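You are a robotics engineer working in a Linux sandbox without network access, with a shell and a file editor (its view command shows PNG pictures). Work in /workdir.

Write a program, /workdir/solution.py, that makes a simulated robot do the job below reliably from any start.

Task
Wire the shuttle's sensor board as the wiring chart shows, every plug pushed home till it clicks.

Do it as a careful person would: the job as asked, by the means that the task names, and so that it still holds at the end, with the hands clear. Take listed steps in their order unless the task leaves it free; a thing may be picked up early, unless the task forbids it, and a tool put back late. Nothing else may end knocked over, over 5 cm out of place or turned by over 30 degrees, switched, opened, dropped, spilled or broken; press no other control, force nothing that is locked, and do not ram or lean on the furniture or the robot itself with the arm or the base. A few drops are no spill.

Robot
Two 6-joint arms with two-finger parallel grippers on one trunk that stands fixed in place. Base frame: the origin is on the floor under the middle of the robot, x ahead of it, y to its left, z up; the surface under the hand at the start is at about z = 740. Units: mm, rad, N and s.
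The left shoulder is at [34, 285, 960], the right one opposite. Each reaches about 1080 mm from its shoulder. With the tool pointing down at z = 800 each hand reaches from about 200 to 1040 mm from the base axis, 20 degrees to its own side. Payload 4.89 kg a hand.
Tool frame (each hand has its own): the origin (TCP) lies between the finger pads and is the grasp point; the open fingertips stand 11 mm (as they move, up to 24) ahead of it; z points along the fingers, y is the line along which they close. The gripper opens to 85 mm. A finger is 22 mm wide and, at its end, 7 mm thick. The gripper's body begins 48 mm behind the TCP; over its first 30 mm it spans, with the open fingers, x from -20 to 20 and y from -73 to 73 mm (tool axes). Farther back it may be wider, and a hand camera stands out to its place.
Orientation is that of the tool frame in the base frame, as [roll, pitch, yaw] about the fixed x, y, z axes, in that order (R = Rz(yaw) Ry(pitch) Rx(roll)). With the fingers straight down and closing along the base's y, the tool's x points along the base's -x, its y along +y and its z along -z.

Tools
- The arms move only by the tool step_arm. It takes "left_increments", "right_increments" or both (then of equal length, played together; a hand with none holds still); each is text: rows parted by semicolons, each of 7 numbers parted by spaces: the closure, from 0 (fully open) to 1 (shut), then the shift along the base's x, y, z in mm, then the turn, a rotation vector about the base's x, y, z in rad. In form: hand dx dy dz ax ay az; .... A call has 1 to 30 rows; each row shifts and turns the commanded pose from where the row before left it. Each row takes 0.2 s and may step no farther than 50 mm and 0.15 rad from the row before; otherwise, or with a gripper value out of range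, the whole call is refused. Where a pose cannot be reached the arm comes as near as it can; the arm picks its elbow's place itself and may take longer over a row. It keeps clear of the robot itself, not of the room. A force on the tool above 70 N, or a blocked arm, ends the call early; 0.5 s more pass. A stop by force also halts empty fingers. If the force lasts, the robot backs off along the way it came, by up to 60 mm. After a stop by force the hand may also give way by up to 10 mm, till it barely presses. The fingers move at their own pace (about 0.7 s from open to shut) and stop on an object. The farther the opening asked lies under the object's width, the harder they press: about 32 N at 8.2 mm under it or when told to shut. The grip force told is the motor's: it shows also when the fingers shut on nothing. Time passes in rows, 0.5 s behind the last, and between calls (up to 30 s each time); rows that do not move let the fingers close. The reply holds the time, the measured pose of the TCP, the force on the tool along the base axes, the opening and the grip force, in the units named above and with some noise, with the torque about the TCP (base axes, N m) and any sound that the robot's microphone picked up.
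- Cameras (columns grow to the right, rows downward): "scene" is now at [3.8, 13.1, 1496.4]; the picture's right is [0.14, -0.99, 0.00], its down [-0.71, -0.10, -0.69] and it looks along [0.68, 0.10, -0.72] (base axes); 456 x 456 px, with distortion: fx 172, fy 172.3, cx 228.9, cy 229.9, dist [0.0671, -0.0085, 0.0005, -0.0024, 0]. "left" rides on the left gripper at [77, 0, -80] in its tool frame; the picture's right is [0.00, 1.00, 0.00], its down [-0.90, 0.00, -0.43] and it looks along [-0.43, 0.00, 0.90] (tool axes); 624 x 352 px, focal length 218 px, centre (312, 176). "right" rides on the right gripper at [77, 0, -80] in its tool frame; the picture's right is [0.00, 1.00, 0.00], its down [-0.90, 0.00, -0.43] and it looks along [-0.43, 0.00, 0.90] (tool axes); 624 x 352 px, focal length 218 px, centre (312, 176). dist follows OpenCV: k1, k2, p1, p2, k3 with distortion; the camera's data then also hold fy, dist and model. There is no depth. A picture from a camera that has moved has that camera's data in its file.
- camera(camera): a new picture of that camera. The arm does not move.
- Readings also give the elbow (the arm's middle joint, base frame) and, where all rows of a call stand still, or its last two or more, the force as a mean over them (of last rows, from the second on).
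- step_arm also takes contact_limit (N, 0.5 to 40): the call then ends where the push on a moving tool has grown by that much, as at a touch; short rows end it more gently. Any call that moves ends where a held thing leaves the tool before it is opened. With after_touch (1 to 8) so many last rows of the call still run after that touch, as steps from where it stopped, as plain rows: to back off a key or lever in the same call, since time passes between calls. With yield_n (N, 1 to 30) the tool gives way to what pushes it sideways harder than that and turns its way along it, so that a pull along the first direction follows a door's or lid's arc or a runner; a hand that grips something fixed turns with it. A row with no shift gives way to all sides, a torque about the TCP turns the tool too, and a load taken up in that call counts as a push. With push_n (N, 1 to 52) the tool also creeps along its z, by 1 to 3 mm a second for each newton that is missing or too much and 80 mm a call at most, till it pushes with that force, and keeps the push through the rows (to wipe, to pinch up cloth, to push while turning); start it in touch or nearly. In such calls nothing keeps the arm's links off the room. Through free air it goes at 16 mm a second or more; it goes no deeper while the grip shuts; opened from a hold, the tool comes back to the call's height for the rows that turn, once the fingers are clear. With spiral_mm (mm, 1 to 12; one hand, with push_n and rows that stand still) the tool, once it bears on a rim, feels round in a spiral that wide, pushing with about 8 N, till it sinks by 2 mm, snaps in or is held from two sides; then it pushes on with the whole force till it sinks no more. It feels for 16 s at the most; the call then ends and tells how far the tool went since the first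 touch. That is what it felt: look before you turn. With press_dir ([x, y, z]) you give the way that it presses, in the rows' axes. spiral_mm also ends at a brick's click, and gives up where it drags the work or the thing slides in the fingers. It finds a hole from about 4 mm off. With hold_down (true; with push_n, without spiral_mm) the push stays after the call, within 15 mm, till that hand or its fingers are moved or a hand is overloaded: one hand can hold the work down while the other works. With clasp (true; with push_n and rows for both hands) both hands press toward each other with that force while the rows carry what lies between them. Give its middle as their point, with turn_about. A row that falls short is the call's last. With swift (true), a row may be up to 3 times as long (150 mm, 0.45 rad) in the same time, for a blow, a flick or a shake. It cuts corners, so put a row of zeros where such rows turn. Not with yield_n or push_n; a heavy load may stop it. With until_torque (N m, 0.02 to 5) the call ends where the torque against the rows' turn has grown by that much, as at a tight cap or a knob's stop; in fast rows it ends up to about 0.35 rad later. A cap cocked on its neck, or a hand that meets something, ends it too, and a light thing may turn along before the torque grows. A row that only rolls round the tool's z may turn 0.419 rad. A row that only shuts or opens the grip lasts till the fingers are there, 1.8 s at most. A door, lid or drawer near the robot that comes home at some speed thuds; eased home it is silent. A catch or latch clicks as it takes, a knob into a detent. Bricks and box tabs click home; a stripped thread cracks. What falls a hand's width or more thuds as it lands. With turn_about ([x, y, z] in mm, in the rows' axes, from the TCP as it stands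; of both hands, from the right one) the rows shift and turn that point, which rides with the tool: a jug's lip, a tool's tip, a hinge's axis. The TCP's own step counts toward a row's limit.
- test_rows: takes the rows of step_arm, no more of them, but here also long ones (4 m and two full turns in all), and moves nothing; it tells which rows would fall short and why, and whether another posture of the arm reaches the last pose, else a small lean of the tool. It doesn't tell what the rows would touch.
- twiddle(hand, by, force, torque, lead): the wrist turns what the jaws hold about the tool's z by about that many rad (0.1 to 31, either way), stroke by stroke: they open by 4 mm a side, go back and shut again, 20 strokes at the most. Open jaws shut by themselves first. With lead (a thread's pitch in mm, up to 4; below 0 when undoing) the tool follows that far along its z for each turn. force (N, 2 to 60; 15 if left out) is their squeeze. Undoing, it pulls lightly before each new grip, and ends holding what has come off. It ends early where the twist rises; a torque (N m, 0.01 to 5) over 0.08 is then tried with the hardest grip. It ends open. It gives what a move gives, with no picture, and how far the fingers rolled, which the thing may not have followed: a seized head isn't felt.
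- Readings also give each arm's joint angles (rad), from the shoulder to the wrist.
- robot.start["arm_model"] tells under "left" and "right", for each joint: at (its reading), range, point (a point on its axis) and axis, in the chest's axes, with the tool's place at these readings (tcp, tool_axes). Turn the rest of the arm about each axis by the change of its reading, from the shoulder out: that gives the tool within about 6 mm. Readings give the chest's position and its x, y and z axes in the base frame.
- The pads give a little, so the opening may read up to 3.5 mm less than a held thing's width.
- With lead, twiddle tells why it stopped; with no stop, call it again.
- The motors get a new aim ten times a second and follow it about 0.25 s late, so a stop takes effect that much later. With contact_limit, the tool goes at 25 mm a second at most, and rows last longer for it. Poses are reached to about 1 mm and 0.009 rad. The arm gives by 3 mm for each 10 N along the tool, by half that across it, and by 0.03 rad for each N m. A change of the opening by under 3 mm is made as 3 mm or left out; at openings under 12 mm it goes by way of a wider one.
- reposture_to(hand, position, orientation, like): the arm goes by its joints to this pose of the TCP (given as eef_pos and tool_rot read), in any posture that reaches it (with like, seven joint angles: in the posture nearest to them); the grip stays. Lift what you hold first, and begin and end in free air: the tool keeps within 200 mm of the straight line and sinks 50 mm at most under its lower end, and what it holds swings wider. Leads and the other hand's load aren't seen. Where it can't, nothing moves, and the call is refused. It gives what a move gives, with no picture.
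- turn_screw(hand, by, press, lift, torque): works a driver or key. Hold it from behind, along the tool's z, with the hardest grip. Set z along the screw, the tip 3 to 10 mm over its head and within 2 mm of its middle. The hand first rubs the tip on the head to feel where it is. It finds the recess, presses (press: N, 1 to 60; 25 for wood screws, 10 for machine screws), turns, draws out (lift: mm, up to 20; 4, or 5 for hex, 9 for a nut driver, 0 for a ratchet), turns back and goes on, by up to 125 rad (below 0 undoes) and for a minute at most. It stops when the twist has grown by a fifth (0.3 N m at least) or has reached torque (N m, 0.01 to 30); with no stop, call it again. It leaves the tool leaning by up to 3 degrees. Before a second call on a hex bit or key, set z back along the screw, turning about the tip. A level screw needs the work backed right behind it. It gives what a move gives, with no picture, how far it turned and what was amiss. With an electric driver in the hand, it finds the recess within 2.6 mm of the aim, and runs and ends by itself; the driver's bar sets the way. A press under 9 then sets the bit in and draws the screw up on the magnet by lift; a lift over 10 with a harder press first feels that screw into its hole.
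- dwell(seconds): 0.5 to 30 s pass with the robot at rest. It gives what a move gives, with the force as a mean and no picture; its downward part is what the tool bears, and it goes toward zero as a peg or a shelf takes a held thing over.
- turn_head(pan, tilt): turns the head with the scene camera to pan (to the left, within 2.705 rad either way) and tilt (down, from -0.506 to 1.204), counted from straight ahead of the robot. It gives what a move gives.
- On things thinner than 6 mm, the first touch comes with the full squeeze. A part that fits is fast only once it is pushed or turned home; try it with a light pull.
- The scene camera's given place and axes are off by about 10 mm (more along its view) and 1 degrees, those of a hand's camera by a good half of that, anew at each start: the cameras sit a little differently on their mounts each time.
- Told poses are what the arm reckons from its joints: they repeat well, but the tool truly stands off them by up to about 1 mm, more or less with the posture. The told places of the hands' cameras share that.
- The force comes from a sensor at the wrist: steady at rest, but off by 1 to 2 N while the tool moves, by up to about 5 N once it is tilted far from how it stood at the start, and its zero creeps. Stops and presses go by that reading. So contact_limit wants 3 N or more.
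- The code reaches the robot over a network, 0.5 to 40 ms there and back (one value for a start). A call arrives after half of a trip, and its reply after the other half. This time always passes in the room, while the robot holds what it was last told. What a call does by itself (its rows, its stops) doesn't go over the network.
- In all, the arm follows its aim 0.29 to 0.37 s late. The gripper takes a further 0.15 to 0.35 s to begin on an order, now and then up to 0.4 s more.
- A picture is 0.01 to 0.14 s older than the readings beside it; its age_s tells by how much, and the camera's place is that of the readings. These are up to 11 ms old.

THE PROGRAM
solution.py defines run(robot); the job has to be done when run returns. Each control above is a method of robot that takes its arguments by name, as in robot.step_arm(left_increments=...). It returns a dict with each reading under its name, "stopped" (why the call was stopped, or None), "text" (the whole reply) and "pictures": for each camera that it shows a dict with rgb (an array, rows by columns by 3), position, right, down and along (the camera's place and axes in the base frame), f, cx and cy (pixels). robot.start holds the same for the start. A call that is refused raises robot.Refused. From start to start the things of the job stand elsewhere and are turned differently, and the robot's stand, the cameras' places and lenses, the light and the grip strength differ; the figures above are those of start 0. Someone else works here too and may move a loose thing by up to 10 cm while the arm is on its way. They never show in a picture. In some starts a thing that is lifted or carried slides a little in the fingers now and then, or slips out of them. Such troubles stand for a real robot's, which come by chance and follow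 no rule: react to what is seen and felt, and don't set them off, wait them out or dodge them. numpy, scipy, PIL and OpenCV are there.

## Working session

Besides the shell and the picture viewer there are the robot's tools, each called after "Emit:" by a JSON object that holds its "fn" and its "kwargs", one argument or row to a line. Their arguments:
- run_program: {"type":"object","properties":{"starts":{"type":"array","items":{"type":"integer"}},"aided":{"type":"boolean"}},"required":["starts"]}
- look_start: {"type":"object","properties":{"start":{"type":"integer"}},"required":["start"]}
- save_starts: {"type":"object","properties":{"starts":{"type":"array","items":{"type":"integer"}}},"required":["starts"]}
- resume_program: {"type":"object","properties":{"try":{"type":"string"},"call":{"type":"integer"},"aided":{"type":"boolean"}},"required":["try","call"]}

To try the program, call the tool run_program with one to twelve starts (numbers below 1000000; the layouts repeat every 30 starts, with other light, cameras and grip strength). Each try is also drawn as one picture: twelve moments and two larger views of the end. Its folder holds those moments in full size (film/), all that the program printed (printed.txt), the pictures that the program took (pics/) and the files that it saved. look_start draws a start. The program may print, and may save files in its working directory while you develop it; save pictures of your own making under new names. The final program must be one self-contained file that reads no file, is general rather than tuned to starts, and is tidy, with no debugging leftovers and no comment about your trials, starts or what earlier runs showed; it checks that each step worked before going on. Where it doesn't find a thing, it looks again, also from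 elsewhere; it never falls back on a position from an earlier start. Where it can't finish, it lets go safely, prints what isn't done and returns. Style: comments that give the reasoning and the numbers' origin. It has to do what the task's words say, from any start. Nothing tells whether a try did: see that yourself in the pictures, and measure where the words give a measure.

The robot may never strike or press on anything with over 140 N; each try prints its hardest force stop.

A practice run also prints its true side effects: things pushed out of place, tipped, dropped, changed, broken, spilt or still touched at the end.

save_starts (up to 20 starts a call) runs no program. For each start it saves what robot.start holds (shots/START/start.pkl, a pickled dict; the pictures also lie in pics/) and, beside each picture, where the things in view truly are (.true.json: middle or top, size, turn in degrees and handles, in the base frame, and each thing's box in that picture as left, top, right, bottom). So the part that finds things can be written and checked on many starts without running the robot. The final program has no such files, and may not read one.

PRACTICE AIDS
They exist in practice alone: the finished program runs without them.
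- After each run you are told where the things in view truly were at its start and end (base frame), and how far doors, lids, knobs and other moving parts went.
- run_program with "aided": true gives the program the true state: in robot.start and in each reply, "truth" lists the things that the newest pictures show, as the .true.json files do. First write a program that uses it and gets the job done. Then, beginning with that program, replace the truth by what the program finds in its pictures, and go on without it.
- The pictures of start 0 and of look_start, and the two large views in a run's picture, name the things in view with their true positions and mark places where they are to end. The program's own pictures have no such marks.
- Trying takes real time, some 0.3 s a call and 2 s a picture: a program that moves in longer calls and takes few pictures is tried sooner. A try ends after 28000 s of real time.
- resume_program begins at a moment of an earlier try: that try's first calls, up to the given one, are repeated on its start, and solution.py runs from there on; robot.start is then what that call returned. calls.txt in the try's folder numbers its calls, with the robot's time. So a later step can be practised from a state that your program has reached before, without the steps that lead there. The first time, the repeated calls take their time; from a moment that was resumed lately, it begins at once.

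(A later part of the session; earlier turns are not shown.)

```bash
cd /workdir; cat src/00*.py src/10_geom.py src/20_arm.py
```

```text
import cv2
import numpy as np
from scipy import ndimage, optimize, sparse
from scipy.sparse import csgraph
from scipy.spatial.transform import Rotation

UP = np.array([0.0, 0.0, 1.0])
SIDE = {"left": 1, "right": -1}

# The robot, from its description.
TABLE_Z = 740.0
CAMERA_AT = np.array([77.0, 0.0, -80.0])    # in the tool frame
CAMERA_LEAN = 0.4448                        # from the tool's z towards its -x
FULL_OPENING = 85.0
PAD_HALF_WIDTH = 11.0
PAD_THICKNESS = 7.0


# ---------------------------------------------------------------- geometry

def turn(vector):
    return Rotation.from_rotvec(vector).as_matrix()


def heading(yaw):
    return np.array([np.cos(yaw), np.sin(yaw), 0.0])


def wrap(angle):
    return (angle + np.pi) % (2 * np.pi) - np.pi


FINGERS_DOWN = np.diag([-1.0, 1.0, -1.0])


def tool_axes(yaw, tilt, roll):
    """Fingers down, their tips swung by tilt towards yaw (away from the camera) and by roll to its left."""
    return Rotation.from_euler("ZYX", [yaw, -tilt, roll]).as_matrix() @ FINGERS_DOWN


def finger_reach(opening):
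    """How far the fingertips stand ahead of the TCP: 11 mm open, 24 shut, on a circle between."""
    return 24.3 - 13.3 * (max(opening - 12.0, 0.0) / 73.0) ** 2


class View:
    """A hand camera's picture, with the camera's place corrected for its mount."""

    def __init__(self, picture, opening, mount):
        self.rgb = np.ascontiguousarray(picture["rgb"])
        self.f = picture["f"]
        # The told centre counts from the picture's corner, arrays count from the first pixel's middle.
        self.centre = np.array([picture["cx"], picture["cy"]]) - 0.5
        self.told_origin = np.array(picture["position"], float)
        self.told_axes = Rotation.from_matrix(
            np.array([picture["right"], picture["down"], picture["along"]]).T).as_matrix()
        s, c = np.sin(CAMERA_LEAN), np.cos(CAMERA_LEAN)
        self.tool = self.told_axes @ np.array([[0, 1, 0], [-c, 0, -s], [-s, 0, c]])
        self.tcp = self.told_origin - self.tool @ CAMERA_AT
        self.opening = opening
        self.set_mount(mount)

    def set_mount(self, mount):
        """mount: the camera's true shift (mm) and turn (rad), in its own axes."""
        self.origin = self.told_origin + self.told_axes @ mount[:3]
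        self.axes = self.told_axes @ turn(mount[3:])

    def project(self, points):
        local = (np.asarray(points) - self.origin) @ self.axes
        return self.centre + self.f * local[..., :2] / np.maximum(local[..., 2:], 1.0)

    def rays(self, pixels):
        flat = (np.asarray(pixels, float) - self.centre) / self.f
        return flat @ self.axes[:, :2].T + self.axes[:, 2]

    def sample(self, points, image=None):
        """The picture (or an image of its size) at a grid of points in space."""
        at = self.project(points).astype(np.float32)
        if image is None:
            return cv2.remap(self.rgb, at, None, cv2.INTER_CUBIC, borderMode=cv2.BORDER_REPLICATE)
        return cv2.remap(image, at, None, cv2.INTER_NEAREST)

    def cover(self, mask, points, margin):
        """Clears the pixels of mask that the convex hull of points hides."""
        hull = cv2.convexHull(np.clip(self.project(points), -5000, 5000).astype(np.int32))
        cv2.fillConvexPoly(mask, hull, 0)
        cv2.polylines(mask, [hull], True, 0, 2 * margin)

    def unhidden(self, margin=4):
        """1 where the picture shows the room rather than the hand's own fingers."""
        mask = np.zeros(self.rgb.shape[:2], np.uint8)
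        mask[2:-2, 2:-2] = 1
        half, tip = self.opening / 2, finger_reach(self.opening)
        # Sections through a finger: (z, half its depth, inner y, outer y).
        sections = [(tip, 11, half, half + 8), (tip - 18, 11, half, half + 12),
                    (tip - 38, 13, half, half + 14), (tip - 50, 20, half - 3, half + 26),
                    (-62, 20, 0, 75)]
        for side in (1, -1):
            for pair in zip(sections, sections[1:]):
                corners = [[sx * x, side * y, z] for z, x, *ys in pair for y in ys for sx in (1, -1)]
                self.cover(mask, self.tcp + np.array(corners) @ self.tool.T, margin)
        return mask



# ---------------------------------------------------------------- the arms

def play(rows, **options):
    """Plays each arm's rows of shift and turn together; returns why they were stopped, or None."""
    texts = {f"{arm.name}_increments": ";".join(
        " ".join(f"{x:.5f}" for x in (1 - arm.opening / FULL_OPENING, *row)) for row in own)
        for arm, own in rows.items()}
    reply = next(iter(rows)).robot.step_arm(**texts, **options)
    for arm in rows:
        arm.reply = reply
        arm.clicks += (reply.get("heard") or "").count("snap")
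    return reply["stopped"]


def move(ways, stride=40.0, **options):
    """Takes each arm through its poses in rows of stride mm; returns why it was stopped, or None.

    The angles change as numbers, so the wrist never takes the way round through its stop.
    """
    steps, last = [], np.array([arm.aim for arm in ways])
    for poses in zip(*ways.values()):
        change = np.array(poses, float) - last
        # Rows turn at a pace that matches their stride, up to 0.12 rad (0.15 is allowed).
        count = int(np.ceil(max(np.linalg.norm(change[:, :3], axis=1).max() / stride,
                                np.linalg.norm(change[:, 3:], axis=1).max() / min(0.12, stride / 150), 1)))
        steps += [last + change * (i + 1) / count for i in range(count)]
        last = steps[-1]
    for first in range(0, len(steps), 30):
        rows = {arm: [arm.row_to(step[k]) for step in steps[first:first + 30]] for k, arm in enumerate(ways)}
        stopped = play(rows, **options)
        if stopped:
            for arm in ways:
                arm.aim_as_measured()
            return stopped
    return None


class Arm:
    """One arm. Its aim is a pose of six numbers: the TCP's x, y, z, then yaw, tilt and roll."""

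    def __init__(self, robot, name):
        self.robot, self.name, self.side = robot, name, SIDE[name]
        self.reply = robot.start
        self.opening = FULL_OPENING
        self.mount = np.zeros(6)
        self.clicks = 0
        self.aim = np.zeros(6)
        self.aim_as_measured()

    def read(self, what):
        return np.array(self.reply[f"{self.name}_{what}"], float)

    @property
    def position(self):
        return self.read("eef_pos")

    @property
    def axes(self):
        return Rotation.from_euler("xyz", self.read("tool_rot")).as_matrix()

    @property
    def width(self):
        return float(self.read("width"))

    @property
    def force(self):
        return self.read("contact_force")

    def spare_reach(self, points, fingers=-UP):
        """By how many mm points near the table lie within reach, with the fingers in that direction.

        By test_rows the wrist, 240 mm behind the TCP, keeps within 920 mm of a point by the shoulder.
        """
        wrist = points - 240 * fingers
        return 920 - np.hypot(wrist[..., 0] - 60, wrist[..., 1] - self.side * 420)

    def aim_as_measured(self):
        yaw, pitch, roll = Rotation.from_matrix(self.axes @ FINGERS_DOWN).as_euler("ZYX")
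        self.aim = np.r_[self.position, self.aim[3] + wrap(yaw - self.aim[3]), -pitch, roll]

    def row_to(self, pose):
        """The row from the aim to a pose, which becomes the aim."""
        twist = Rotation.from_matrix(tool_axes(*pose[3:]) @ tool_axes(*self.aim[3:]).T).as_rotvec()
        row, self.aim = np.r_[pose[:3] - self.aim[:3], twist], pose
        return row

    def wait(self, rows=1, **options):
        return play({self: np.zeros((rows, 6))}, **options)

    def move(self, *poses, **options):
        return move({self: poses}, **options)

    def shift(self, by, **options):
        return self.move(self.aim + np.r_[by, 0, 0, 0], **options)

    def trim(self):
        """Takes out what the arm stands off its aim in free air (a stop leaves up to 2 mm)."""
        for _ in range(2):
            error = self.aim[:3] - self.position
            twist = Rotation.from_matrix(tool_axes(*self.aim[3:]) @ self.axes.T).as_rotvec()
            if np.linalg.norm(error) > 8 or (np.linalg.norm(error) < 0.9 and np.linalg.norm(twist) < 0.012):
                return
            play({self: [np.r_[error, twist]]})

    def set_opening(self, opening):
        self.opening = opening
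        self.wait()

    def look(self):
        # The picture may be 0.14 s older than the camera's told place, so let the arm come to rest.
        self.wait()
        return View(self.robot.camera(camera=self.name)["pictures"][self.name], self.width, self.mount)

    def rest(self):
        """Up and out to the side, clear of the other arm and of its camera's view."""
        home = np.array([560.0, self.side * 520.0, 1060.0, 0.0, 0.0, 0.0])
        if np.abs(self.aim - home).max() > 1:
            self.move(np.r_[self.aim[:2], max(self.aim[2], 900.0), self.aim[3:]], home)cat: 'src/00*.py': No such file or directory
```

```bash
cd /workdir; cat src/30_board.py src/40_table.py
```

```text
# ---------------------------------------------------------------- the board

# The board, measured in close pictures. Its sockets stand in one level row on upright faces.
SOCKET_HEIGHT = 52.0                # over the table
SOCKET_RADII = (4.5, 7.2, 10.0)     # the hole and the two edges of the ring round it
PORT_PITCH = 40.0
PORTS = 5


class Board:
    """The board's frame: u runs out from the sockets' faces, v along them to the left from the middle port."""

    def __init__(self, x, y, z, yaw):
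        self.origin, self.yaw = np.array([x, y, z]), yaw
        self.inward, self.left = heading(yaw), heading(yaw + np.pi / 2)
        self.ports = PORT_PITCH * (PORTS // 2 - np.arange(PORTS))   # v of ports 1 to 5
        self.sensors = []                                           # v of the sensors' sockets

    def point(self, u, v, z):
        u, v, z = (np.asarray(a, float)[..., None] for a in (u, v, z))
        return self.origin - u * self.inward + v * self.left + (z - self.origin[2]) * UP

    def socket(self, v):
        return self.origin + v * self.left

    def place(self, point):
        offset = point - self.origin
        return np.array([-offset @ self.inward, offset @ self.left])

    def pose(self, u, v, z, yaw=0.0, tilt=0.0):
        return np.r_[self.point(u, v, z), self.yaw + yaw, tilt, 0.0]

    def face(self, v, half_width, half_height, scale, rise=0.0):
        """A grid of points on the faces' plane, as seen from the front, with scale points a mm."""
        across = np.arange(-half_width * scale, half_width * scale + 1) / scale
        down = np.arange(-half_height * scale, half_height * scale + 1) / scale
        return self.point(0.0, v - across[None, :], self.origin[2] + rise - down[:, None])


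def ring_score(rgb, scale):
    """How well the edges round each pixel run along a socket's circles, from -1 to 1.

    The faces are white, grey or black and the ring mirrors the room, so only the edges'
    direction counts, not their sign, and their strength only by its root.
    """
    grey = cv2.GaussianBlur(rgb.astype(np.float32).mean(2), (0, 0), max(0.4 * scale, 0.7))
    slope = cv2.Sobel(grey, -1, 1, 0) + 1j * cv2.Sobel(grey, -1, 0, 1)
    strength = np.sqrt(np.abs(slope) * scale + 1e-6)
    edges = (slope / (np.abs(slope) + 1e-6)) ** 2 * strength
    y, x = np.mgrid[-12 * scale:12 * scale + 1, -12 * scale:12 * scale + 1] / scale
    radius = np.hypot(x, y) + 1e-6
    weight = sum(np.exp(-2 * (radius - r) ** 2) / r for r in SOCKET_RADII)
    weight /= weight.sum()
    kernel = weight * ((x + 1j * y) / radius) ** 2
    agreement = cv2.filter2D(edges.real, -1, kernel.real) + cv2.filter2D(edges.imag, -1, kernel.imag)
    return agreement / (cv2.filter2D(strength, -1, weight) + 1.0)


def row_score(view, board, half_width, leeway):
    """The ring score along the row of sockets, one value a mm from left to right; NaN where unseen."""
    grid = board.face(0.0, half_width, 12 + leeway, 1)
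    score = ring_score(view.sample(grid), 1)[12:-12].max(0)
    seen = ndimage.minimum_filter1d(view.sample(grid, view.unhidden(10)).min(0), 25)
    return np.where(seen > 0, score, np.nan)


def find_controller(view):
    """The board's rough frame from five rings at the ports' pitch, and its score."""
    xs, half = np.arange(700.0, 1050.0, 3.0), 500
    z = TABLE_Z + SOCKET_HEIGHT
    scores = np.nan_to_num([row_score(view, Board(x, 0, z, 0), half, 1) for x in xs])
    scores = ndimage.maximum_filter(scores, (1, 3))
    best, found = 0.0, None
    for yaw in np.arange(-0.32, 0.33, 0.04):
        along = PORT_PITCH * (np.arange(PORTS) - PORTS // 2)
        ports = [ndimage.shift(scores, (v * np.sin(yaw) / 3, v * np.cos(yaw)), order=1) for v in along]
        # The weakest port counts by half, or a row that is one port off would do nearly as well.
        total = (np.mean(ports, 0) + np.min(ports, 0)) / 2
        i, j = np.unravel_index(total.argmax(), total.shape)
        if total[i, j] > best:
            best, found = total[i, j], Board(xs[i], half - j, z, yaw)
    return found, best


def sight_socket(view, board, v, leeway):
    """The pixel of the socket within leeway mm of its expected place, or None."""
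    grid = board.face(v, 12 + leeway, 12 + leeway, 3)
    towards = board.socket(v) - view.origin
    distance = np.linalg.norm(towards)
    # The ring must be in view, and at least 9 pixels across in its narrowest direction.
    pixels = 2 * SOCKET_RADII[-1] * view.f / distance * (towards @ board.inward) / distance
    inner = slice(3 * leeway, -3 * leeway)
    if pixels < 9 or not view.sample(grid, view.unhidden(10))[inner, inner].all():
        return None
    score = ring_score(view.sample(grid), 3)[36:-36, 36:-36]
    i, j = np.unravel_index(score.argmax(), score.shape)
    if score[i, j] < 0.5 or min(i, j) == 0 or max(i, j) == len(score) - 1:
        return None
    down, across = (k + (a - c) / (2 * (a - 2 * b + c)) for k, (a, b, c) in
                    ((i, score[i - 1:i + 2, j]), (j, score[i, j - 1:j + 2])))
    return view.project(board.socket(v + leeway - across / 3) + (leeway - down / 3) * UP)


def adjust(board, views, arms, leeway):
    """Fits the board, its sensors' places and both cameras' mounts to the sockets in views.

    Returns the new board and, for each socket, how many sightings agree with it to a pixel or two.
    """
    rows = np.r_[board.ports, board.sensors]
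    sightings = [(view, k, pixel) for _, view in views for k, v in enumerate(rows)
                 if (pixel := sight_socket(view, board, v, leeway)) is not None]

    def apply(x):
        fitted = Board(*x[:4])
        fitted.sensors = list(x[16:])
        for arm, mount in zip(arms, x[4:16].reshape(2, 6)):
            arm.mount = mount
        for arm, view in views:
            view.set_mount(arm.mount)
        return fitted

    def errors(x):
        fitted = apply(x)
        rows = np.r_[fitted.ports, fitted.sensors]
        # A sighting is good to half a pixel; a mount is known to about 6 mm and 0.01 rad beforehand.
        return np.concatenate([view.project(fitted.socket(rows[k])) - pixel for view, k, pixel in sightings]
                              + [0.5 * x[4:16] / np.tile([6, 6, 6, 0.01, 0.01, 0.01], 2)])

    start = np.r_[board.origin, board.yaw, arms[0].mount, arms[1].mount, board.sensors]
    fit = optimize.least_squares(errors, start, loss="soft_l1", f_scale=0.7, x_scale="jac")
    good = np.linalg.norm(errors(fit.x)[:-12].reshape(-1, 2), axis=1) < 2.0
    counts = np.bincount([k for (_, k, _), ok in zip(sightings, good) if ok], minlength=len(rows))
    return apply(fit.x), counts


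def find_sensors(board, views):
    """The v of the five best rings in the row beside the controller, from left to right."""
    half = 520
    scores = np.array([row_score(view, board, half, 3) for _, view in views])
    seen = np.isfinite(scores).sum(0)
    # Half a view's worth of doubt keeps a chance match in one picture from winning.
    score = np.nansum(ndimage.maximum_filter1d(np.nan_to_num(scores), 5), 0) / (seen + 0.5)
    vs = half - np.arange(len(score))
    score[np.abs(vs) < board.ports[0] + PORT_PITCH] = 0
    found = []
    for _ in range(PORTS):
        found.append(float(vs[score.argmax()]))
        score[np.abs(vs - found[-1]) < PORT_PITCH] = 0
    return sorted(found, reverse=True)


class Unfinished(Exception):
    """The job cannot go on."""


def survey_board(arms):
    """Finds the sockets and calibrates the hand cameras on them."""
    board = None
    for y, z in ((60, 940), (-60, 940), (200, 980), (-200, 980)):
        arm, other = arms if y > 0 else arms[::-1]
        other.rest()
        arm.move([690, y, z, 0, 0.7, 0])
        board, score = find_controller(arm.look())
        if score > 0.5:
            break
    else:
        raise Unfinished("the controller's ports were not found")
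    views = []
    for extra in (0.0, 30.0):
        for arm, other in (arms, arms[::-1]):
            other.rest()
            # Views from the front show the sockets best; those turned far to either side, as
            # in picking plugs, tell the camera's mount from the board's place.
            s = arm.side
            for u, v, z, yaw, tilt in ((120, 20, 880, 0, 0.8), (130, 90, 860, -1.2, 0.15),
                                       (80, 170, 900, 0, 0.1), (130, 140, 860, 1.2, 0.15),
                                       (120, 220, 880, 0, 0.8), (120, 360, 880, 0, 0.6)):
                arm.move(board.pose(u + extra, s * (v + extra), z, s * yaw, tilt))
                views.append((arm, arm.look()))
        board.sensors = []
        board, _ = adjust(board, views, arms, 14)
        board, _ = adjust(board, views, arms, 5)
        board.sensors = find_sensors(board, views)
        for leeway in (7, 3):
            board, counts = adjust(board, views, arms, leeway)
        if counts.min() >= 2:
            return board, views
    raise Unfinished("not all sockets were found")



# ---------------------------------------------------------------- the leads on the table

# Hue (rad, red = 0) and depth of each lead's colour, measured relative to the grey table.
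HUES = {"red": (0.03, 0.80), "yellow": (0.90, 1.10), "green": (2.24, 0.50), "blue": (-2.40, 0.65)}
COLOURS = (*HUES, "white")

# A plug, measured in close pictures, along its axis from the middle of its coloured body.
PLUG_RADIUS, CORD_RADIUS = 8.0, 2.25
PLUG_TIP, PLUG_COLLAR, PLUG_BODY, PLUG_TAIL = 35.0, 24.0, 12.0, -24.0
LEAD_LENGTH = 515.0         # between the two bodies, as a lead lies after a pull
PLATE_EDGE = 31.0           # u of the edge of the board's base plate
PLATE_OVERHANG = 60.0       # of the plate beyond the outermost sockets
PLATE_HEIGHT = 8.0


def chroma(rgb):
    """Colour as a complex number: its angle is the hue, its size the distance from grey."""
    return rgb @ np.exp(2j * np.pi * np.arange(3) / 3)


def colour_shares(rgb):
    """For each coloured lead, how much (0 to 1) of each white-balanced pixel it fills.

    A hue between two leads' hues is shared between them, as where their cords cross.
    """
    tint = chroma(rgb)
    knots = [hue + edge for hue, _ in HUES.values() for edge in (-0.2, 0.2)]
    return {colour: np.clip(np.abs(tint) / depth, 0, 1)
            * np.interp(np.angle(tint), knots, np.repeat([other == colour for other in HUES], 2), period=2 * np.pi)
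            for colour, (_, depth) in HUES.items()}


def plug_outline(a):
    """The radius of a plug and its cord at a mm along it."""
    return np.interp(a, [PLUG_TAIL, -PLUG_BODY - 1, -PLUG_BODY, PLUG_COLLAR, PLUG_COLLAR + 1, PLUG_TIP, PLUG_TIP + 1],
                     [CORD_RADIUS, 5.5, PLUG_RADIUS, PLUG_RADIUS, 4.0, 4.0, -2.0])


class Spot:
    """A place on the table (u, v) with a direction (yaw from the board's inward direction)."""

    def __init__(self, u, v, yaw, score=0.0):
        self.u, self.v, self.yaw, self.score = u, v, wrap(yaw), score

    def at(self, along, across=0.0):
        """The (u, v) of points given along the direction and to the left of it."""
        s, c = np.sin(self.yaw), np.cos(self.yaw)
        return self.u - c * along + s * across, self.v + s * along + c * across

    def turned(self, by):
        return Spot(self.u, self.v, self.yaw + by)

    def distance(self, other):
        return np.hypot(self.u - other.u, self.v - other.v)


class Table:
    """The table from above at a cell a mm, pieced from views: where each colour lies, and the plugs."""

    U, V = np.mgrid[-20:360, -800:800].astype(float)

    def __init__(self, board, views, edges=None):
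        """edges: the u of the table's front edge and the v of its right and left ends, once known."""
        self.plate = ((self.U < PLATE_EDGE + 4) & (self.V < board.sensors[0] + PLATE_OVERHANG)
                      & (self.V > board.sensors[-1] - PLATE_OVERHANG))
        ground = ~self.plate
        if edges is not None:
            ground &= (self.U < edges[0] + 5) & (self.V > edges[1]) & (self.V < edges[2])
        self.shares = {colour: np.zeros(self.U.shape, np.float32) for colour in COLOURS}
        self.bare = np.zeros(self.U.shape, bool)
        # Seen from any side, a round plug is centred on where its axis lies.
        grid = board.point(self.U, self.V, TABLE_Z + PLUG_RADIUS)
        nearest = np.full(self.U.shape, np.inf)
        for view in views:
            # Beyond 55 degrees from the vertical a plug's outline is smeared too far.
            distance = np.linalg.norm(grid - view.origin, axis=2)
            seen = ((view.sample(grid, view.unhidden()) > 0)
                    & (distance < 1.75 * (view.origin[2] - TABLE_Z)))
            shares, bare = self.classify(view.sample(grid), seen & ground)
            better = seen & (distance < nearest)
            nearest[better], self.bare[better] = distance[better], bare[better]
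            for colour in COLOURS:
                self.shares[colour][better] = (shares[colour] * ground)[better]
        self.seen = np.isfinite(nearest)
        self.plugs, self.cords = {}, {}
        for colour in COLOURS:
            self.plugs[colour] = self.find_plugs(colour)
            if colour != "white":
                # Their shining metal is not part of the white lead, which comes last.
                self.shares["white"][self.outlines(self.plugs[colour], 4)] = 0
            # Specks and glints are smaller than 30 mm of cord.
            pieces, _ = ndimage.label(self.shares[colour] > 0.33)
            self.cords[colour] = (pieces > 0) & (np.bincount(pieces.ravel())[pieces] > 150)

    @staticmethod
    def classify(rgb, ground):
        """Each colour's share of each cell, and where the table's top is, in one view from above."""
        rgb = cv2.GaussianBlur(rgb.astype(np.float32), (0, 0), 0.8)
        # The floor is far darker than the table, which fills most of the rest.
        light = rgb[ground].mean(1)
        grey = np.median(rgb[ground][light > 0.65 * np.percentile(light, 85)], axis=0)
        rgb /= grey
        level, tinted = rgb.min(2), np.abs(chroma(rgb)) > 0.2
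        plain = ground & (level > 0.5) & ~tinted
        # The hand shades the table unevenly, so white is judged against a median over 45 mm,
        # with the coloured leads and their shadows painted over.
        weight = ndimage.binary_erosion(plain, iterations=4).astype(np.float32)
        smooth = (cv2.blur(level * weight, (61, 61)) + 0.01) / (cv2.blur(weight, (61, 61)) + 0.01)
        background = cv2.medianBlur(np.clip(100 * np.where(weight > 0, level, smooth), 1, 255).astype(np.uint8), 45) / 100
        # White is some 35 % brighter than the table, unless the picture's range ends before that.
        contrast = np.clip(255 / grey.max() - background, 0.12, 0.35 * background)
        shares = colour_shares(rgb)
        shares["white"] = np.clip(1.2 * (level - background) / contrast - 0.2, 0, 1)
        return shares, plain

    def read(self, layer, u, v):
        cells = np.broadcast_arrays(u - self.U[0, 0], v - self.V[0, 0])
        return ndimage.map_coordinates(layer, cells, output=np.float32, order=1, prefilter=False)

    def find_plugs(self, colour):
        """The best two matches of a plug's coloured outline, from left to right."""
        share = self.shares[colour]
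        a, b = (x.ravel() for x in np.mgrid[-44:46:1.5, -13.5:14:1.5])
        outline = np.clip(0.5 + (plug_outline(a) - np.abs(b)) / 3, 0, 1)
        metal = np.clip(0.5 + (a - PLUG_BODY) / 3, 0, 1)
        # Metal has no colour, but it may shine as bright as white does.
        keep = (outline * metal < 0.1) | (colour != "white")
        a, b, pattern = a[keep], b[keep], (outline * (1 - metal))[keep]
        pattern = (pattern - pattern.mean()) / np.linalg.norm(pattern - pattern.mean())

        def mismatch(x):
            values = self.read(share, *Spot(*x).at(a, b))
            return -(values @ pattern) / (np.linalg.norm(values - values.mean()) + 1.0)

        def refine(start):
            simplex = start + np.vstack([np.zeros(3), np.diag([2, 2, 0.1])])
            fit = optimize.minimize(mismatch, start, method="Nelder-Mead",
                                    options={"initial_simplex": simplex, "xatol": 0.02})
            return Spot(*fit.x, score=-fit.fun)

        def cord_behind(spot):
            """A shining pin looks much like a white tail, but only the tail has a cord behind it."""
            return self.read(share, *spot.at(*np.mgrid[-70:-44:2, -12:13])).max(1).mean()

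        blobs, found = cv2.blur(share, (13, 13)), []
        for _ in range(5):
            cell = np.unravel_index(blobs.argmax(), blobs.shape)
            if blobs[cell] < 0.4:
                break
            blob = Spot(self.U[cell], self.V[cell], 0.0)
            blobs[np.hypot(self.U - blob.u, self.V - blob.v) < 22] = 0
            rough = min((np.r_[Spot(blob.u, blob.v, yaw).at(along), yaw]
                         for yaw in np.arange(-np.pi, np.pi, 0.2) for along in (-10, -3, 4)), key=mismatch)
            found.append(max((refine(rough), refine(rough + [0, 0, np.pi])),
                             key=lambda spot: spot.score + 0.3 * cord_behind(spot)))
        plugs = []
        for spot in sorted(found, key=lambda spot: -spot.score):
            whole = self.read(self.seen, *spot.at(np.array([PLUG_TAIL, 0, PLUG_COLLAR]))).all()
            if spot.score > 0.75 and whole and all(spot.distance(plug) > 25 for plug in plugs):
                plugs.append(spot)
        return sorted(plugs[:2], key=lambda spot: -spot.v)

    def outlines(self, plugs, margin=0):
        """The cells that these plugs cover."""
        mask = np.zeros(self.U.shape, np.uint8)
        a = np.array([PLUG_TAIL, -PLUG_BODY, PLUG_COLLAR, PLUG_TIP + margin])
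        b = np.array([CORD_RADIUS, PLUG_RADIUS, PLUG_RADIUS, 4.0]) + margin
        for plug in plugs:
            u, v = plug.at(np.r_[a, a[::-1]], np.r_[b, -b[::-1]])
            cv2.fillConvexPoly(mask, np.c_[v - self.V[0, 0], u - self.U[0, 0]].round().astype(np.int32), 1)
        return mask > 0

    def other_plugs(self, plug):
        return self.outlines([other for plugs in self.plugs.values() for other in plugs if other is not plug])

    def other_cords(self, colour):
        return np.any([self.cords[other] for other in COLOURS if other != colour], axis=0)

    def touches(self, layer, spot, back, ahead, half_width):
        """Whether more than a few stray cells of layer lie in a rectangle round the spot."""
        return self.read(layer, *spot.at(*np.mgrid[-back:ahead + 1, -half_width:half_width + 1])).sum() > 6

    def cord_spots(self, colour):
        """Spots along the middle of a lead's cord, about 5 mm apart; each may point either way."""
        share = cv2.GaussianBlur(self.shares[colour], (0, 0), 2.0)
        slope = cv2.Sobel(share, -1, 0, 1) + 1j * cv2.Sobel(share, -1, 1, 0)
        # A cord's two edges slope opposite ways, so they add up when their angle is doubled.
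        across = ndimage.gaussian_filter(slope ** 2, 5)
        straight = np.abs(across) > 0.8 * ndimage.gaussian_filter(np.abs(slope) ** 2, 5)
        middle = (share > 0.25) & (share > 0.93 * ndimage.maximum_filter(share, 5))
        cells = np.argwhere(middle & straight & self.cords[colour] & ~self.outlines(self.plugs[colour], 14))
        _, picks = np.unique(cells // 6, axis=0, return_index=True)
        return [Spot(self.U[i, j], self.V[i, j], np.pi / 2 - np.angle(across[i, j]) / 2) for i, j in cells[picks]]

    def ends(self, colour):
        """A lead's two ends from left to right: its plugs, or where its cord is last seen."""
        ends, u, v = list(self.plugs[colour]), self.U[self.cords[colour]], self.V[self.cords[colour]]
        while len(ends) < 2 and len(u):
            start = ends[0] if ends else Spot(u[0], v[0], 0.0)
            far = np.hypot(u - start.u, v - start.v).argmax()
            ends.append(Spot(u[far], v[far], np.arctan2(v[far] - start.v, start.u - u[far])))
        return sorted(ends, key=lambda end: -end.v)

    def trace(self, colour):
        """The u and v along a lead, left end first, 2 mm apart: the cheapest way over its colour."""
        cost = 1 / (0.03 + cv2.blur(self.shares[colour], (3, 3))[::2, ::2] ** 2)
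        index = np.arange(cost.size).reshape(cost.shape)
        here, graph = index[:-1, 1:-1].ravel(), 0
        for down, right in ((0, 1), (1, -1), (1, 0), (1, 1)):
            there = here + down * cost.shape[1] + right
            price = (cost.flat[here] + cost.flat[there]) * np.hypot(down, right)
            graph = graph + sparse.csr_array((price, (here, there)), shape=(cost.size, cost.size))
        first, last = (np.hypot(self.U - end.u, self.V - end.v)[::2, ::2].argmin() for end in self.ends(colour))
        _, previous = csgraph.dijkstra(graph, directed=False, indices=last, return_predecessors=True)
        way = [first]
        while way[-1] != last:
            way.append(previous[way[-1]])
        u, v = (ndimage.gaussian_filter1d(grid[::2, ::2].flat[way], 2, mode="nearest") for grid in (self.U, self.V))
        length = np.r_[0, np.cumsum(np.hypot(np.diff(u), np.diff(v)))]
        return np.array([np.interp(np.arange(0, length[-1] + 1, 2), length, x) for x in (u, v)])

    def covered(self, colour, other, way):
        """On how many points of a lead's way the other colour shows instead of its own."""
        return np.clip(self.read(self.shares[other] * self.cords[other], *way)
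                       - self.read(self.shares[colour], *way), 0, 1).sum()

    def edges(self):
        """The u of the table's front edge and the v of its right and left ends."""
        rows = self.bare[:, np.abs(self.V[0]) < 400].mean(1) > 0.3
        columns = self.bare[(self.U[:, 0] > 80) & (self.U[:, 0] < 240)].mean(0) > 0.4
        runs, _ = ndimage.label(ndimage.binary_closing(columns, iterations=25))
        along = self.V[0, runs == np.bincount(runs[columns]).argmax()]
        return self.U[rows, 0].max(), along.min(), along.max()
```

```bash
cd /workdir; cat src/50_chart.py; cat src/60_job.py | head -420
```

```text
def read_chart(arms, board, views):
    return [("yellow", 1), ("green", 2), ("blue", 0), ("red", 4), ("white", 3)]


# ---------------------------------------------------------------- handling the leads

TRAVEL_Z = 880.0            # the fingertips clear the sensors' tops, 100 mm over the table
GRIP_TILT = 0.2             # keeps the hand's body off the board while a plug goes in
KNUCKLES = (66.0, 20.0, 90.0)   # the hand's half width and half depth, and how far over the tips that is
UPRIGHT_FROM = 72.0         # the u from which the hand needn't lean away from the sensors
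SEATED = PLUG_TIP - 12.5    # u of the middle of a plug's body when it is home


class Lead:
    """A row of the chart: the lead's colour and the v of its two sockets."""

    def __init__(self, colour, port, sensor):
        self.colour, self.port, self.sensor = colour, port, sensor
        self.side = 1 if sensor > port else -1
        self.lane = None        # the u at which it is to lie before it is plugged in
        self.laid_out = False
        self.plugged = set()    # the v of the sockets that it is in
        self.failures = []      # holds that came to nothing


class Hold:
    """A way to take a plug or a cord.

    The fingertips reach depth mm past its axis, and the hand leans away from the board by lean.
    """

    def __init__(self, spot, radius, opening, depth, lean=0.0, tilt=0.0):
        self.spot, self.radius, self.opening = spot, radius, opening
        self.depth, self.lean, self.tilt = depth, lean, tilt
        self.on_plug = radius == PLUG_RADIUS
        self.firm = self.on_plug and depth > 4 and not lean
        self.flip = 0.0         # pi if the hand holds it back to front

    def fits(self, width):
        # The pads give, so the opening may read a little less than the thing's width.
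        return 13.5 < width < 17.5 if self.on_plug else 0.8 < width < 6.5

    def pose(self, board, spot=None, lift=0.0, back=0.0):
        """The hand's pose with the held thing lift mm over the table, drawn back along the fingers.

        It leans only where the thing lay; at another spot it is upright.
        """
        lean, spot = (0.0, spot) if spot else (self.lean, self.spot)
        yaw = wrap(spot.yaw + self.flip)
        angles = board.yaw + yaw, self.tilt, -np.sign(yaw) * lean
        axis = board.point(spot.u, spot.v, TABLE_Z + self.radius + lift)
        return np.r_[axis - (finger_reach(16.0) - self.depth + back) * tool_axes(*angles)[:, 2], angles]


class Wiring:
    """The job.

    The cords are springy, a plug's shoulder hooks any cord that it is dragged across, and a nudged
    lead rolls far, even off the table. So each lead is first lifted by both ends to its sensor's
    side, topmost first. Then all are fastened at the controller, and only then, when none can
    fall, are they bent into loops to their sensors.
    """

    def __init__(self, robot):
        self.arms = [Arm(robot, "left"), Arm(robot, "right")]
        self.board, self.edges, self.leads = None, None, []

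    # ------------------------------------------------------------ moving and looking

    def arm_for(self, *poses):
        """The arm that reaches all the poses best; the other one gets out of its way."""
        other, arm = sorted(self.arms, key=lambda arm: min(
            arm.spare_reach(pose[:3], tool_axes(*pose[3:])[:, 2]) for pose in poses))
        other.rest()
        return arm

    def hop(self, arm, pose):
        """To a pose by way of a height at which nothing stands."""
        z = max(pose[2], TRAVEL_Z)
        arm.move(np.r_[arm.aim[:2], max(arm.aim[2], TRAVEL_Z), arm.aim[3:]], np.r_[pose[:2], z, pose[3:]], pose)

    def view_from_above(self, v):
        """From here the camera sees from the sockets to the table's front edge, between the open fingers."""
        pose = self.board.pose(165, v, 970)
        arm = self.arm_for(pose)
        arm.opening = FULL_OPENING
        self.hop(arm, pose)
        return arm.look()

    def overview(self, *vs):
        table = Table(self.board, [self.view_from_above(v) for v in vs], self.edges)
        dbg_table(table)
        return table

    def whole_table(self):
        vs = (-480, -170, 130, 440)
        # Begin on the side whose arm is out already.
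        return self.overview(*(vs if self.arms[1].aim[2] < self.arms[0].aim[2] else vs[::-1]))

    # ------------------------------------------------------------ where a lead can be taken

    def lean_needed(self, spot):
        """How far the hand must lean to keep 5 mm off the sensors; None if it cannot get at the spot."""
        front, right, left = self.edges
        if not (spot.u < front - 2 and right + 5 < spot.v < left - 5):
            return None
        if max(spot.v - self.board.sensors[0], self.board.sensors[-1] - spot.v) > 125:
            return 0.0
        width, depth, height = KNUCKLES
        for lean in (0.0, 0.1, 0.15, 0.2, 0.25, 0.3):
            reach = (abs(np.sin(spot.yaw)) * (width * np.cos(lean) - height * np.sin(lean))
                     + abs(np.cos(spot.yaw)) * depth)
            # A finger must not come down on the base plate, nor the camera face the board.
            if spot.u > max(reach + 4, PLATE_EDGE + (7 if lean > 0.22 else 20)) and (spot.u > 110 or abs(spot.yaw) < 2.3):
                return lean
        return None

    def obstacles(self, table, lead, plug=None):
        """What lies higher than a cord, and the other leads' cords."""
        cords = table.other_cords(lead.colour)
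        raised = np.zeros_like(cords)
        for v in (v for other in self.leads for v in other.plugged):
            raised |= np.hypot(table.U, table.V - v) < 125
        # A cord leaves its socket 50 mm up, where the hand is some 15 mm wider than at its tips.
        raised = cv2.dilate((raised & cords).astype(np.uint8), np.ones((31, 31), np.uint8)) > 0
        return table.other_plugs(plug) | raised, cords

    def plug_hold(self, table, lead, plug, margin=2, tilt=0.0):
        """A firm hold if the plug lies flat and free, a shallow one over cords beside it, or None."""
        lean = self.lean_needed(plug)
        high, cords = self.obstacles(table, lead, plug)
        opening = 22.0 if lean else 24.0
        size = PAD_HALF_WIDTH + margin, PAD_HALF_WIDTH + margin, opening / 2 + PAD_THICKNESS + margin
        if lean is None or table.touches(high, plug, *size) or table.touches(cords, plug, 10, 10, 4):
            return None
        # The fingertips' lowest edge stays a mm over the table, or over the cords.
        floor = 1.0
        if table.touches(cords, plug, *size) or table.touches(cords, plug, 20, 28, 7):
            floor, tilt = 2 * CORD_RADIUS + 0.8, 0.0
        depth = PLUG_RADIUS - floor - PAD_HALF_WIDTH * np.sin(tilt) - (opening / 2 + PAD_THICKNESS) * np.sin(lean)
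        return Hold(plug, PLUG_RADIUS, opening, depth, lean, tilt) if depth > 1.5 else None

    def cord_hold(self, table, lead, near, within, margin=2, avoid=()):
        """A hold on the free stretch of cord that is nearest to a spot and points its way, or None."""
        things = np.logical_or(*self.obstacles(table, lead))
        for spot in sorted(table.cord_spots(lead.colour), key=near.distance):
            if np.cos(spot.yaw - near.yaw) < 0:
                spot = spot.turned(np.pi)
            if (spot.distance(near) < within and self.lean_needed(spot) == 0
                    and all(spot.distance(hold.spot) > 15 for hold in avoid)
                    and not table.touches(things, spot, 12 + margin, 12 + margin, 15 + margin)):
                return Hold(spot, CORD_RADIUS, 16.0, CORD_RADIUS - 0.6)
        return None

    def end_hold(self, table, lead, end, within=130):
        """A hold on an end of a lead: by its plug if that can be had and has not just failed."""
        hold = None
        if end.score and all(end.distance(failed.spot) > 8 for failed in lead.failures):
            hold = self.plug_hold(table, lead, end)
        return hold or self.cord_hold(table, lead, end, within, avoid=lead.failures)

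    # ------------------------------------------------------------ single actions

    def take(self, arm, lead, hold, firm=False):
        """Looks at the planned hold from 80 mm over it and grips; the hold as made, or None."""
        arm.opening = hold.opening
        self.hop(arm, hold.pose(self.board, back=80))
        table = Table(self.board, [arm.look()], self.edges)
        if hold.on_plug:
            plugs = [plug for plug in table.plugs[lead.colour] if plug.distance(hold.spot) < 25]
            found = self.plug_hold(table, lead, plugs[0], 0, hold.tilt) if plugs else None
        else:
            found = self.cord_hold(table, lead, hold.spot, 12, 0)
        dbg('take', lead.colour, hold, '->', found)
        if found and (found.firm or not firm) and abs(wrap(found.spot.yaw - hold.spot.yaw)) < 0.5:
            arm.opening, found.flip = found.opening, hold.flip
            arm.move(found.pose(self.board, back=22))
            arm.trim()
            if not arm.move(found.pose(self.board), stride=4, contact_limit=5):
                arm.set_opening(0.0)
                if found.fits(arm.width):
                    return found
            dbg('GRIP FAILED', arm.width)
            self.let_go({arm: found})
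        lead.failures.append(hold)
        return None

    def let_go(self, holds):
        for arm, hold in holds.items():
            arm.opening = hold.opening
        play({arm: np.zeros((1, 6)) for arm in holds})
        move({arm: [arm.aim - np.r_[40 * arm.axes[:, 2], 0, 0, 0]] for arm in holds}, stride=15)

    def carry(self, jobs, lift, stride=10):
        """Takes hold and sets down elsewhere; jobs gives each arm's lead, hold and goal. Whether all arrived."""
        holds, goals = {}, {}
        for arm, (lead, hold, goals[arm]) in jobs.items():
            # The wrist turns 2.3 rad either way, so a thing that points at the robot is held back to front.
            hold.flip = 0.0 if max(abs(hold.spot.yaw), abs(goals[arm].yaw)) < 2.3 else np.pi
            holds[arm] = self.take(arm, lead, hold)
            if not holds[arm]:
                del holds[arm]
                if holds:
                    self.let_go(holds)
                return False
        stopped = move({arm: [hold.pose(self.board, lift=lift), hold.pose(self.board, goals[arm], lift)]
                        for arm, hold in holds.items()}, stride=stride, contact_limit=8)
        arrived = not stopped and all(hold.fits(arm.width) for arm, hold in holds.items())
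        dbg('carried', goals.values(), arrived, stopped, [arm.width for arm in holds])
        move({arm: [np.r_[arm.aim[:2], hold.pose(self.board, goals[arm], 0.7)[2], arm.aim[3:]]]
              for arm, hold in holds.items()}, stride=5, contact_limit=5)
        self.let_go(holds)
        return arrived

    def sweep(self, spot):
        """Pushes what lies at the spot away from the board with the sides of the fingers.

        Closing along the board, the hand is slim enough to get right in front of the sensors.
        """
        dbg('sweep', spot)
        fingers = Hold(spot, 0.0, 12.0, -PAD_HALF_WIDTH * np.sin(0.25), tilt=0.25)

        def pose(u, height):
            return fingers.pose(self.board, Spot(u, spot.v, 0.0), height)

        # The fingers come down behind the plug, but no nearer than 7 mm to the sockets' faces.
        start, off_plate = max(spot.u - 28, 18.0), PLATE_EDGE + PAD_HALF_WIDTH + 3
        height = PLATE_HEIGHT + 1.5 if start < off_plate else 2.0
        arm = self.arm_for(pose(start, height))
        arm.opening = fingers.opening
        self.hop(arm, pose(start, 26.0))
        arm.trim()
        if not arm.move(pose(start, height), stride=4, contact_limit=5):
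            past = max(start, off_plate)
            arm.move(pose(past, height), pose(past + 8, 2.0), pose(max(past + 20, UPRIGHT_FROM), 2.0),
                     stride=3, contact_limit=10)
        arm.shift(40 * UP, stride=15)

    def plug_in(self, lead, hold, v):
        """Takes a plug and pushes it home in the socket at v; whether it clicked."""
        rise = self.board.origin[2] - TABLE_Z - PLUG_RADIUS

        def before(u, lift=0.0):
            return hold.pose(self.board, Spot(u, v, 0.0), rise + lift)

        arm = self.arm_for(hold.pose(self.board), before(SEATED))
        hold = self.take(arm, lead, hold, firm=True)
        if not hold:
            return False
        # It travels 30 mm higher than the sockets, so that it passes over the cords that leave them.
        arm.move(hold.pose(self.board, lift=rise + 30), before(90, 30), before(PLUG_TIP + 20),
                 before(PLUG_TIP + 4), stride=15)
        arm.trim()
        if hold.fits(arm.width):
            arm.look()
            arm.clicks = 0
            # The catch takes some 14 N; the arm's give lets the force grow gently beyond the seat.
            arm.move(before(SEATED - 8), stride=1.5, contact_limit=20)
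            dbg('pushed', lead.colour, v, arm.clicks, arm.position - before(SEATED)[:3], arm.force)
            if not arm.clicks:
                arm.move(before(PLUG_TIP + 4), stride=5)
                arm.wait(3, push_n=28, spiral_mm=6, press_dir=self.board.inward.tolist())
                arm.aim_as_measured()
                dbg('SPIRAL', lead.colour, v, arm.clicks, arm.position - before(SEATED)[:3], arm.force)
            if arm.clicks:
                arm.set_opening(hold.opening + 2)
                arm.shift(50 * UP - 10 * self.board.inward, stride=15)
                lead.plugged.add(v)
                return True
            arm.shift(-30 * self.board.inward, stride=10)
            arm.move(before(150), before(150, 0.7 - rise), stride=5, contact_limit=5)
        dbg('LOST', arm.width)
        self.let_go({arm: hold})
        return False

    # ------------------------------------------------------------ laying the leads out

    def best_lane(self, table, lead):
        """Where a lead's inner and outer plug can lie clear of the others, and how poor that place is."""
        front, right, left = self.edges
        us = np.arange(UPRIGHT_FROM + 14, front - 50, 7)
        u_in, u_out, v_in = (x.ravel() for x in np.meshgrid(us, us, lead.port + lead.side * np.arange(-220, 70, 12)))
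        v_out = v_in + lead.side * np.sqrt(LEAD_LENGTH ** 2 - (u_out - u_in) ** 2)
        inner_arm = self.arms[lead.side > 0]
        possible = ((np.abs(u_out - u_in) < 90) & (v_out > right + 70) & (v_out < left - 70)
                    & (inner_arm.spare_reach(self.board.point(u_in, v_in, 0.0)) > 15))
        u_in, u_out, v_in, v_out = (x[possible] for x in (u_in, u_out, v_in, v_out))
        part = np.linspace(-0.06, 1.06, 57)[:, None]
        line = u_in + part * (u_out - u_in), v_in + part * (v_out - v_in)
        cost = 0.12 * (np.abs(v_in - lead.port - 20 * lead.side) + np.abs(u_in - lead.lane) + np.abs(u_out - lead.lane))
        for other in self.leads:
            if other is not lead and table.cords[other.colour].any():
                taken = table.cords[other.colour] | table.outlines(table.plugs[other.colour])
                room = table.read(ndimage.distance_transform_edt(~taken), *line)
                # Lying on a lead that has yet to be moved would trap it; the fingers want 22 mm at the plugs.
                at_plugs = np.minimum(room[:6].min(0), room[-6:].min(0))
                cost += np.interp(at_plugs, [14, 25, 45], [100, 15, 0])
                cost += (np.interp(room.min(0), [4, 50], [40, 0]) if other.laid_out
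                         else np.interp(room.min(0), [4, 12, 25], [100, 20, 0]))
        k = cost.argmin()
        yaw = np.arctan2(v_out[k] - v_in[k], u_in[k] - u_out[k])
        return Spot(u_in[k], v_in[k], yaw + np.pi), Spot(u_out[k], v_out[k], yaw), cost[k]

    def plan_lift(self, table, lead, way):
        """The cost of lifting a lead by both ends to its lane, and the arms' jobs; None if it cannot be held."""
        ends = table.ends(lead.colour)
        holds = [self.end_hold(table, lead, end) for end in ends]
        if not all(holds):
            return None
        *goals, cost = self.best_lane(table, lead)
        goals = goals[::-lead.side]
        at = [2.0 * np.hypot(way[0] - hold.spot.u, way[1] - hold.spot.v).argmin() for hold in holds]
        # The hands end 10 mm nearer than the cord between them is long, so that they never stretch it.
        spare = LEAD_LENGTH - min(at[1] - at[0] - 10, LEAD_LENGTH)
        overhang = np.array([at[0], 2.0 * way.shape[1] - at[1]]) + 1
        goals = [Spot(*goal.at(-spare * share), goal.yaw) for goal, share in zip(goals, overhang / overhang.sum())]
        cost += sum(20 * (not hold.on_plug) + 10 * (not hold.firm) for hold in holds)
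        return cost, {arm: (lead, hold, goal) for arm, hold, goal in zip(self.arms, holds, goals)}

    def pull_apart(self, table, pair):
        """Draws two leads that are wound round each other off to opposite sides; whether it was tried."""
        front, right, left = self.edges
        pair = sorted(pair, key=lambda lead: (-lead.side, -table.ends(lead.colour)[0].v))
        jobs = {}
        for arm, lead, v in zip(self.arms, pair, (left - 70, right + 70)):
            end = table.ends(lead.colour)[arm.side < 0]
            hold = self.end_hold(table, lead, end)
            if not hold:
                return self.clear_end(table, lead, end)
            lead.laid_out = False
            jobs[arm] = lead, hold, Spot(np.clip(end.u, 100, 200), v - arm.side * hold.spot.distance(end), arm.side * np.pi / 2)
        dbg('pull apart', [lead.colour for lead in pair])
        self.carry(jobs, 30)
        return True

    def lay_out(self):
        """Brings each lead to lie with one plug before its port and the other beyond its sensor."""
        for _ in range(5 * len(self.leads)):
            table = self.whole_table()
            self.edges = self.edges or table.edges()
            ways = {lead: table.trace(lead.colour) for lead in self.leads if table.cords[lead.colour].any()}
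            for side in (1, -1):
                # Keeping the leads' order from back to front adds no crossings.
                group = sorted((lead for lead in ways if lead.side == side), key=lambda lead: ways[lead][0].mean())
                for lead, lane in zip(group, np.linspace(35, self.edges[0] - 5, len(group) + 2)[1:]):
                    lead.lane = lane
            for lead in ways:
                inner = table.ends(lead.colour)[lead.side > 0]
                lead.laid_out &= inner.u > UPRIGHT_FROM and lead.side * (inner.v - lead.port) > -240
            waiting = [lead for lead in ways if not lead.laid_out]
            if not waiting:
                return
            # A lead that passes under another has 2 or more points of its way covered there.
            covers = {lead: {other: table.covered(lead.colour, other.colour, ways[lead])
                             for other in ways if other is not lead} for lead in waiting}
            under = {lead: sum(covers[lead].values()) for lead in waiting}
            dbg('under', {lead.colour: round(float(x), 1) for lead, x in under.items()})
            on_top = [lead for lead in waiting if under[lead] < 1.2]
            plans = {lead: plan for lead in on_top if (plan := self.plan_lift(table, lead, ways[lead]))}
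            dbg('plans', {lead.colour: round(float(x[0])) for lead, x in plans.items()})
            if plans:
                lead = min(plans, key=lambda lead: plans[lead][0])
                lead.laid_out = self.carry(plans[lead][1], 85)
            elif on_top:
                lead = on_top[0]
                self.clear_end(table, lead, next(end for end in table.ends(lead.colour)
                                                 if not self.end_hold(table, lead, end)))
            else:
                lead = min(waiting, key=under.get)
                self.pull_apart(table, (lead, max(covers[lead], key=covers[lead].get)))

    # ------------------------------------------------------------ plugging in

    def free_spot(self, table, lead, end):
        """A clear place near an end of a lead where it could lie instead."""
        front, right, left = self.edges
        room = ndimage.distance_transform_edt(table.seen & ~np.logical_or(*self.obstacles(table, lead, end)))
        allowed = ((table.U > UPRIGHT_FROM + 25) & (table.U < front - 60)
                   & (table.V > right + 60) & (table.V < left - 60))
        merit = np.minimum(room, 45) - 0.15 * np.abs(np.hypot(table.U - end.u, table.V - end.v) - 40)
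        cell = np.unravel_index(np.where(allowed, merit, -np.inf).argmax(), room.shape)
        return table.U[cell], table.V[cell]

    def clear_end(self, table, lead, end):
        """Moves an end of a lead that cannot be taken properly where it lies."""
        dbg('clear end', lead.colour, end)
        hold = self.end_hold(table, lead, end)
        if not hold and end.u < UPRIGHT_FROM and all(abs(end.v - v) > 75 for other in self.leads for v in other.plugged):
            return self.sweep(end)
        hold = hold or self.end_hold(table, lead, end, LEAD_LENGTH)
        if hold:
            u, v = self.free_spot(table, lead, end)
            yaw = np.clip(hold.spot.yaw, -1.6, 1.6) if hold.on_plug else hold.spot.yaw
            goal = Spot(hold.spot.u + u - end.u, hold.spot.v + v - end.v, yaw)
            arm = self.arm_for(hold.pose(self.board), hold.pose(self.board, goal))
            self.carry({arm: (lead, hold, goal)}, 30)
        else:
            lead.failures.clear()

    def loose_end(self, table, lead, v):
        """The plug that is to go to the socket at v, or where its cord is last seen; None if that is out of view."""
        plugs = table.plugs[lead.colour]
        if len(plugs) + len(lead.plugged) >= 2:
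            return min(plugs, key=lambda plug: abs(plug.v - v))
        return None

    def shadow(self, lead, end, others):
        """How near the lead's cord will pass to the other plugs once it curves from its port to its lane."""
        angle = np.linspace(0, np.pi / 2, 20)
        u = 45 + (max(end.u, 110) - 25) * np.sin(angle)
        v = lead.port + lead.side * 200 * (1 - np.cos(angle))
        return min((np.hypot(u - other.u, v - other.v).min() for other in others), default=np.inf)

    def connect_ports(self):
        for _ in range(5 * len(self.leads)):
            waiting = [lead for lead in self.leads if lead.port not in lead.plugged]
            if not waiting:
                return
            table = self.overview(-20)
            ends = {lead: min(table.plugs[lead.colour], key=lambda plug: abs(plug.v - lead.port))
                    for lead in waiting if table.plugs[lead.colour]}
            if not ends:
```

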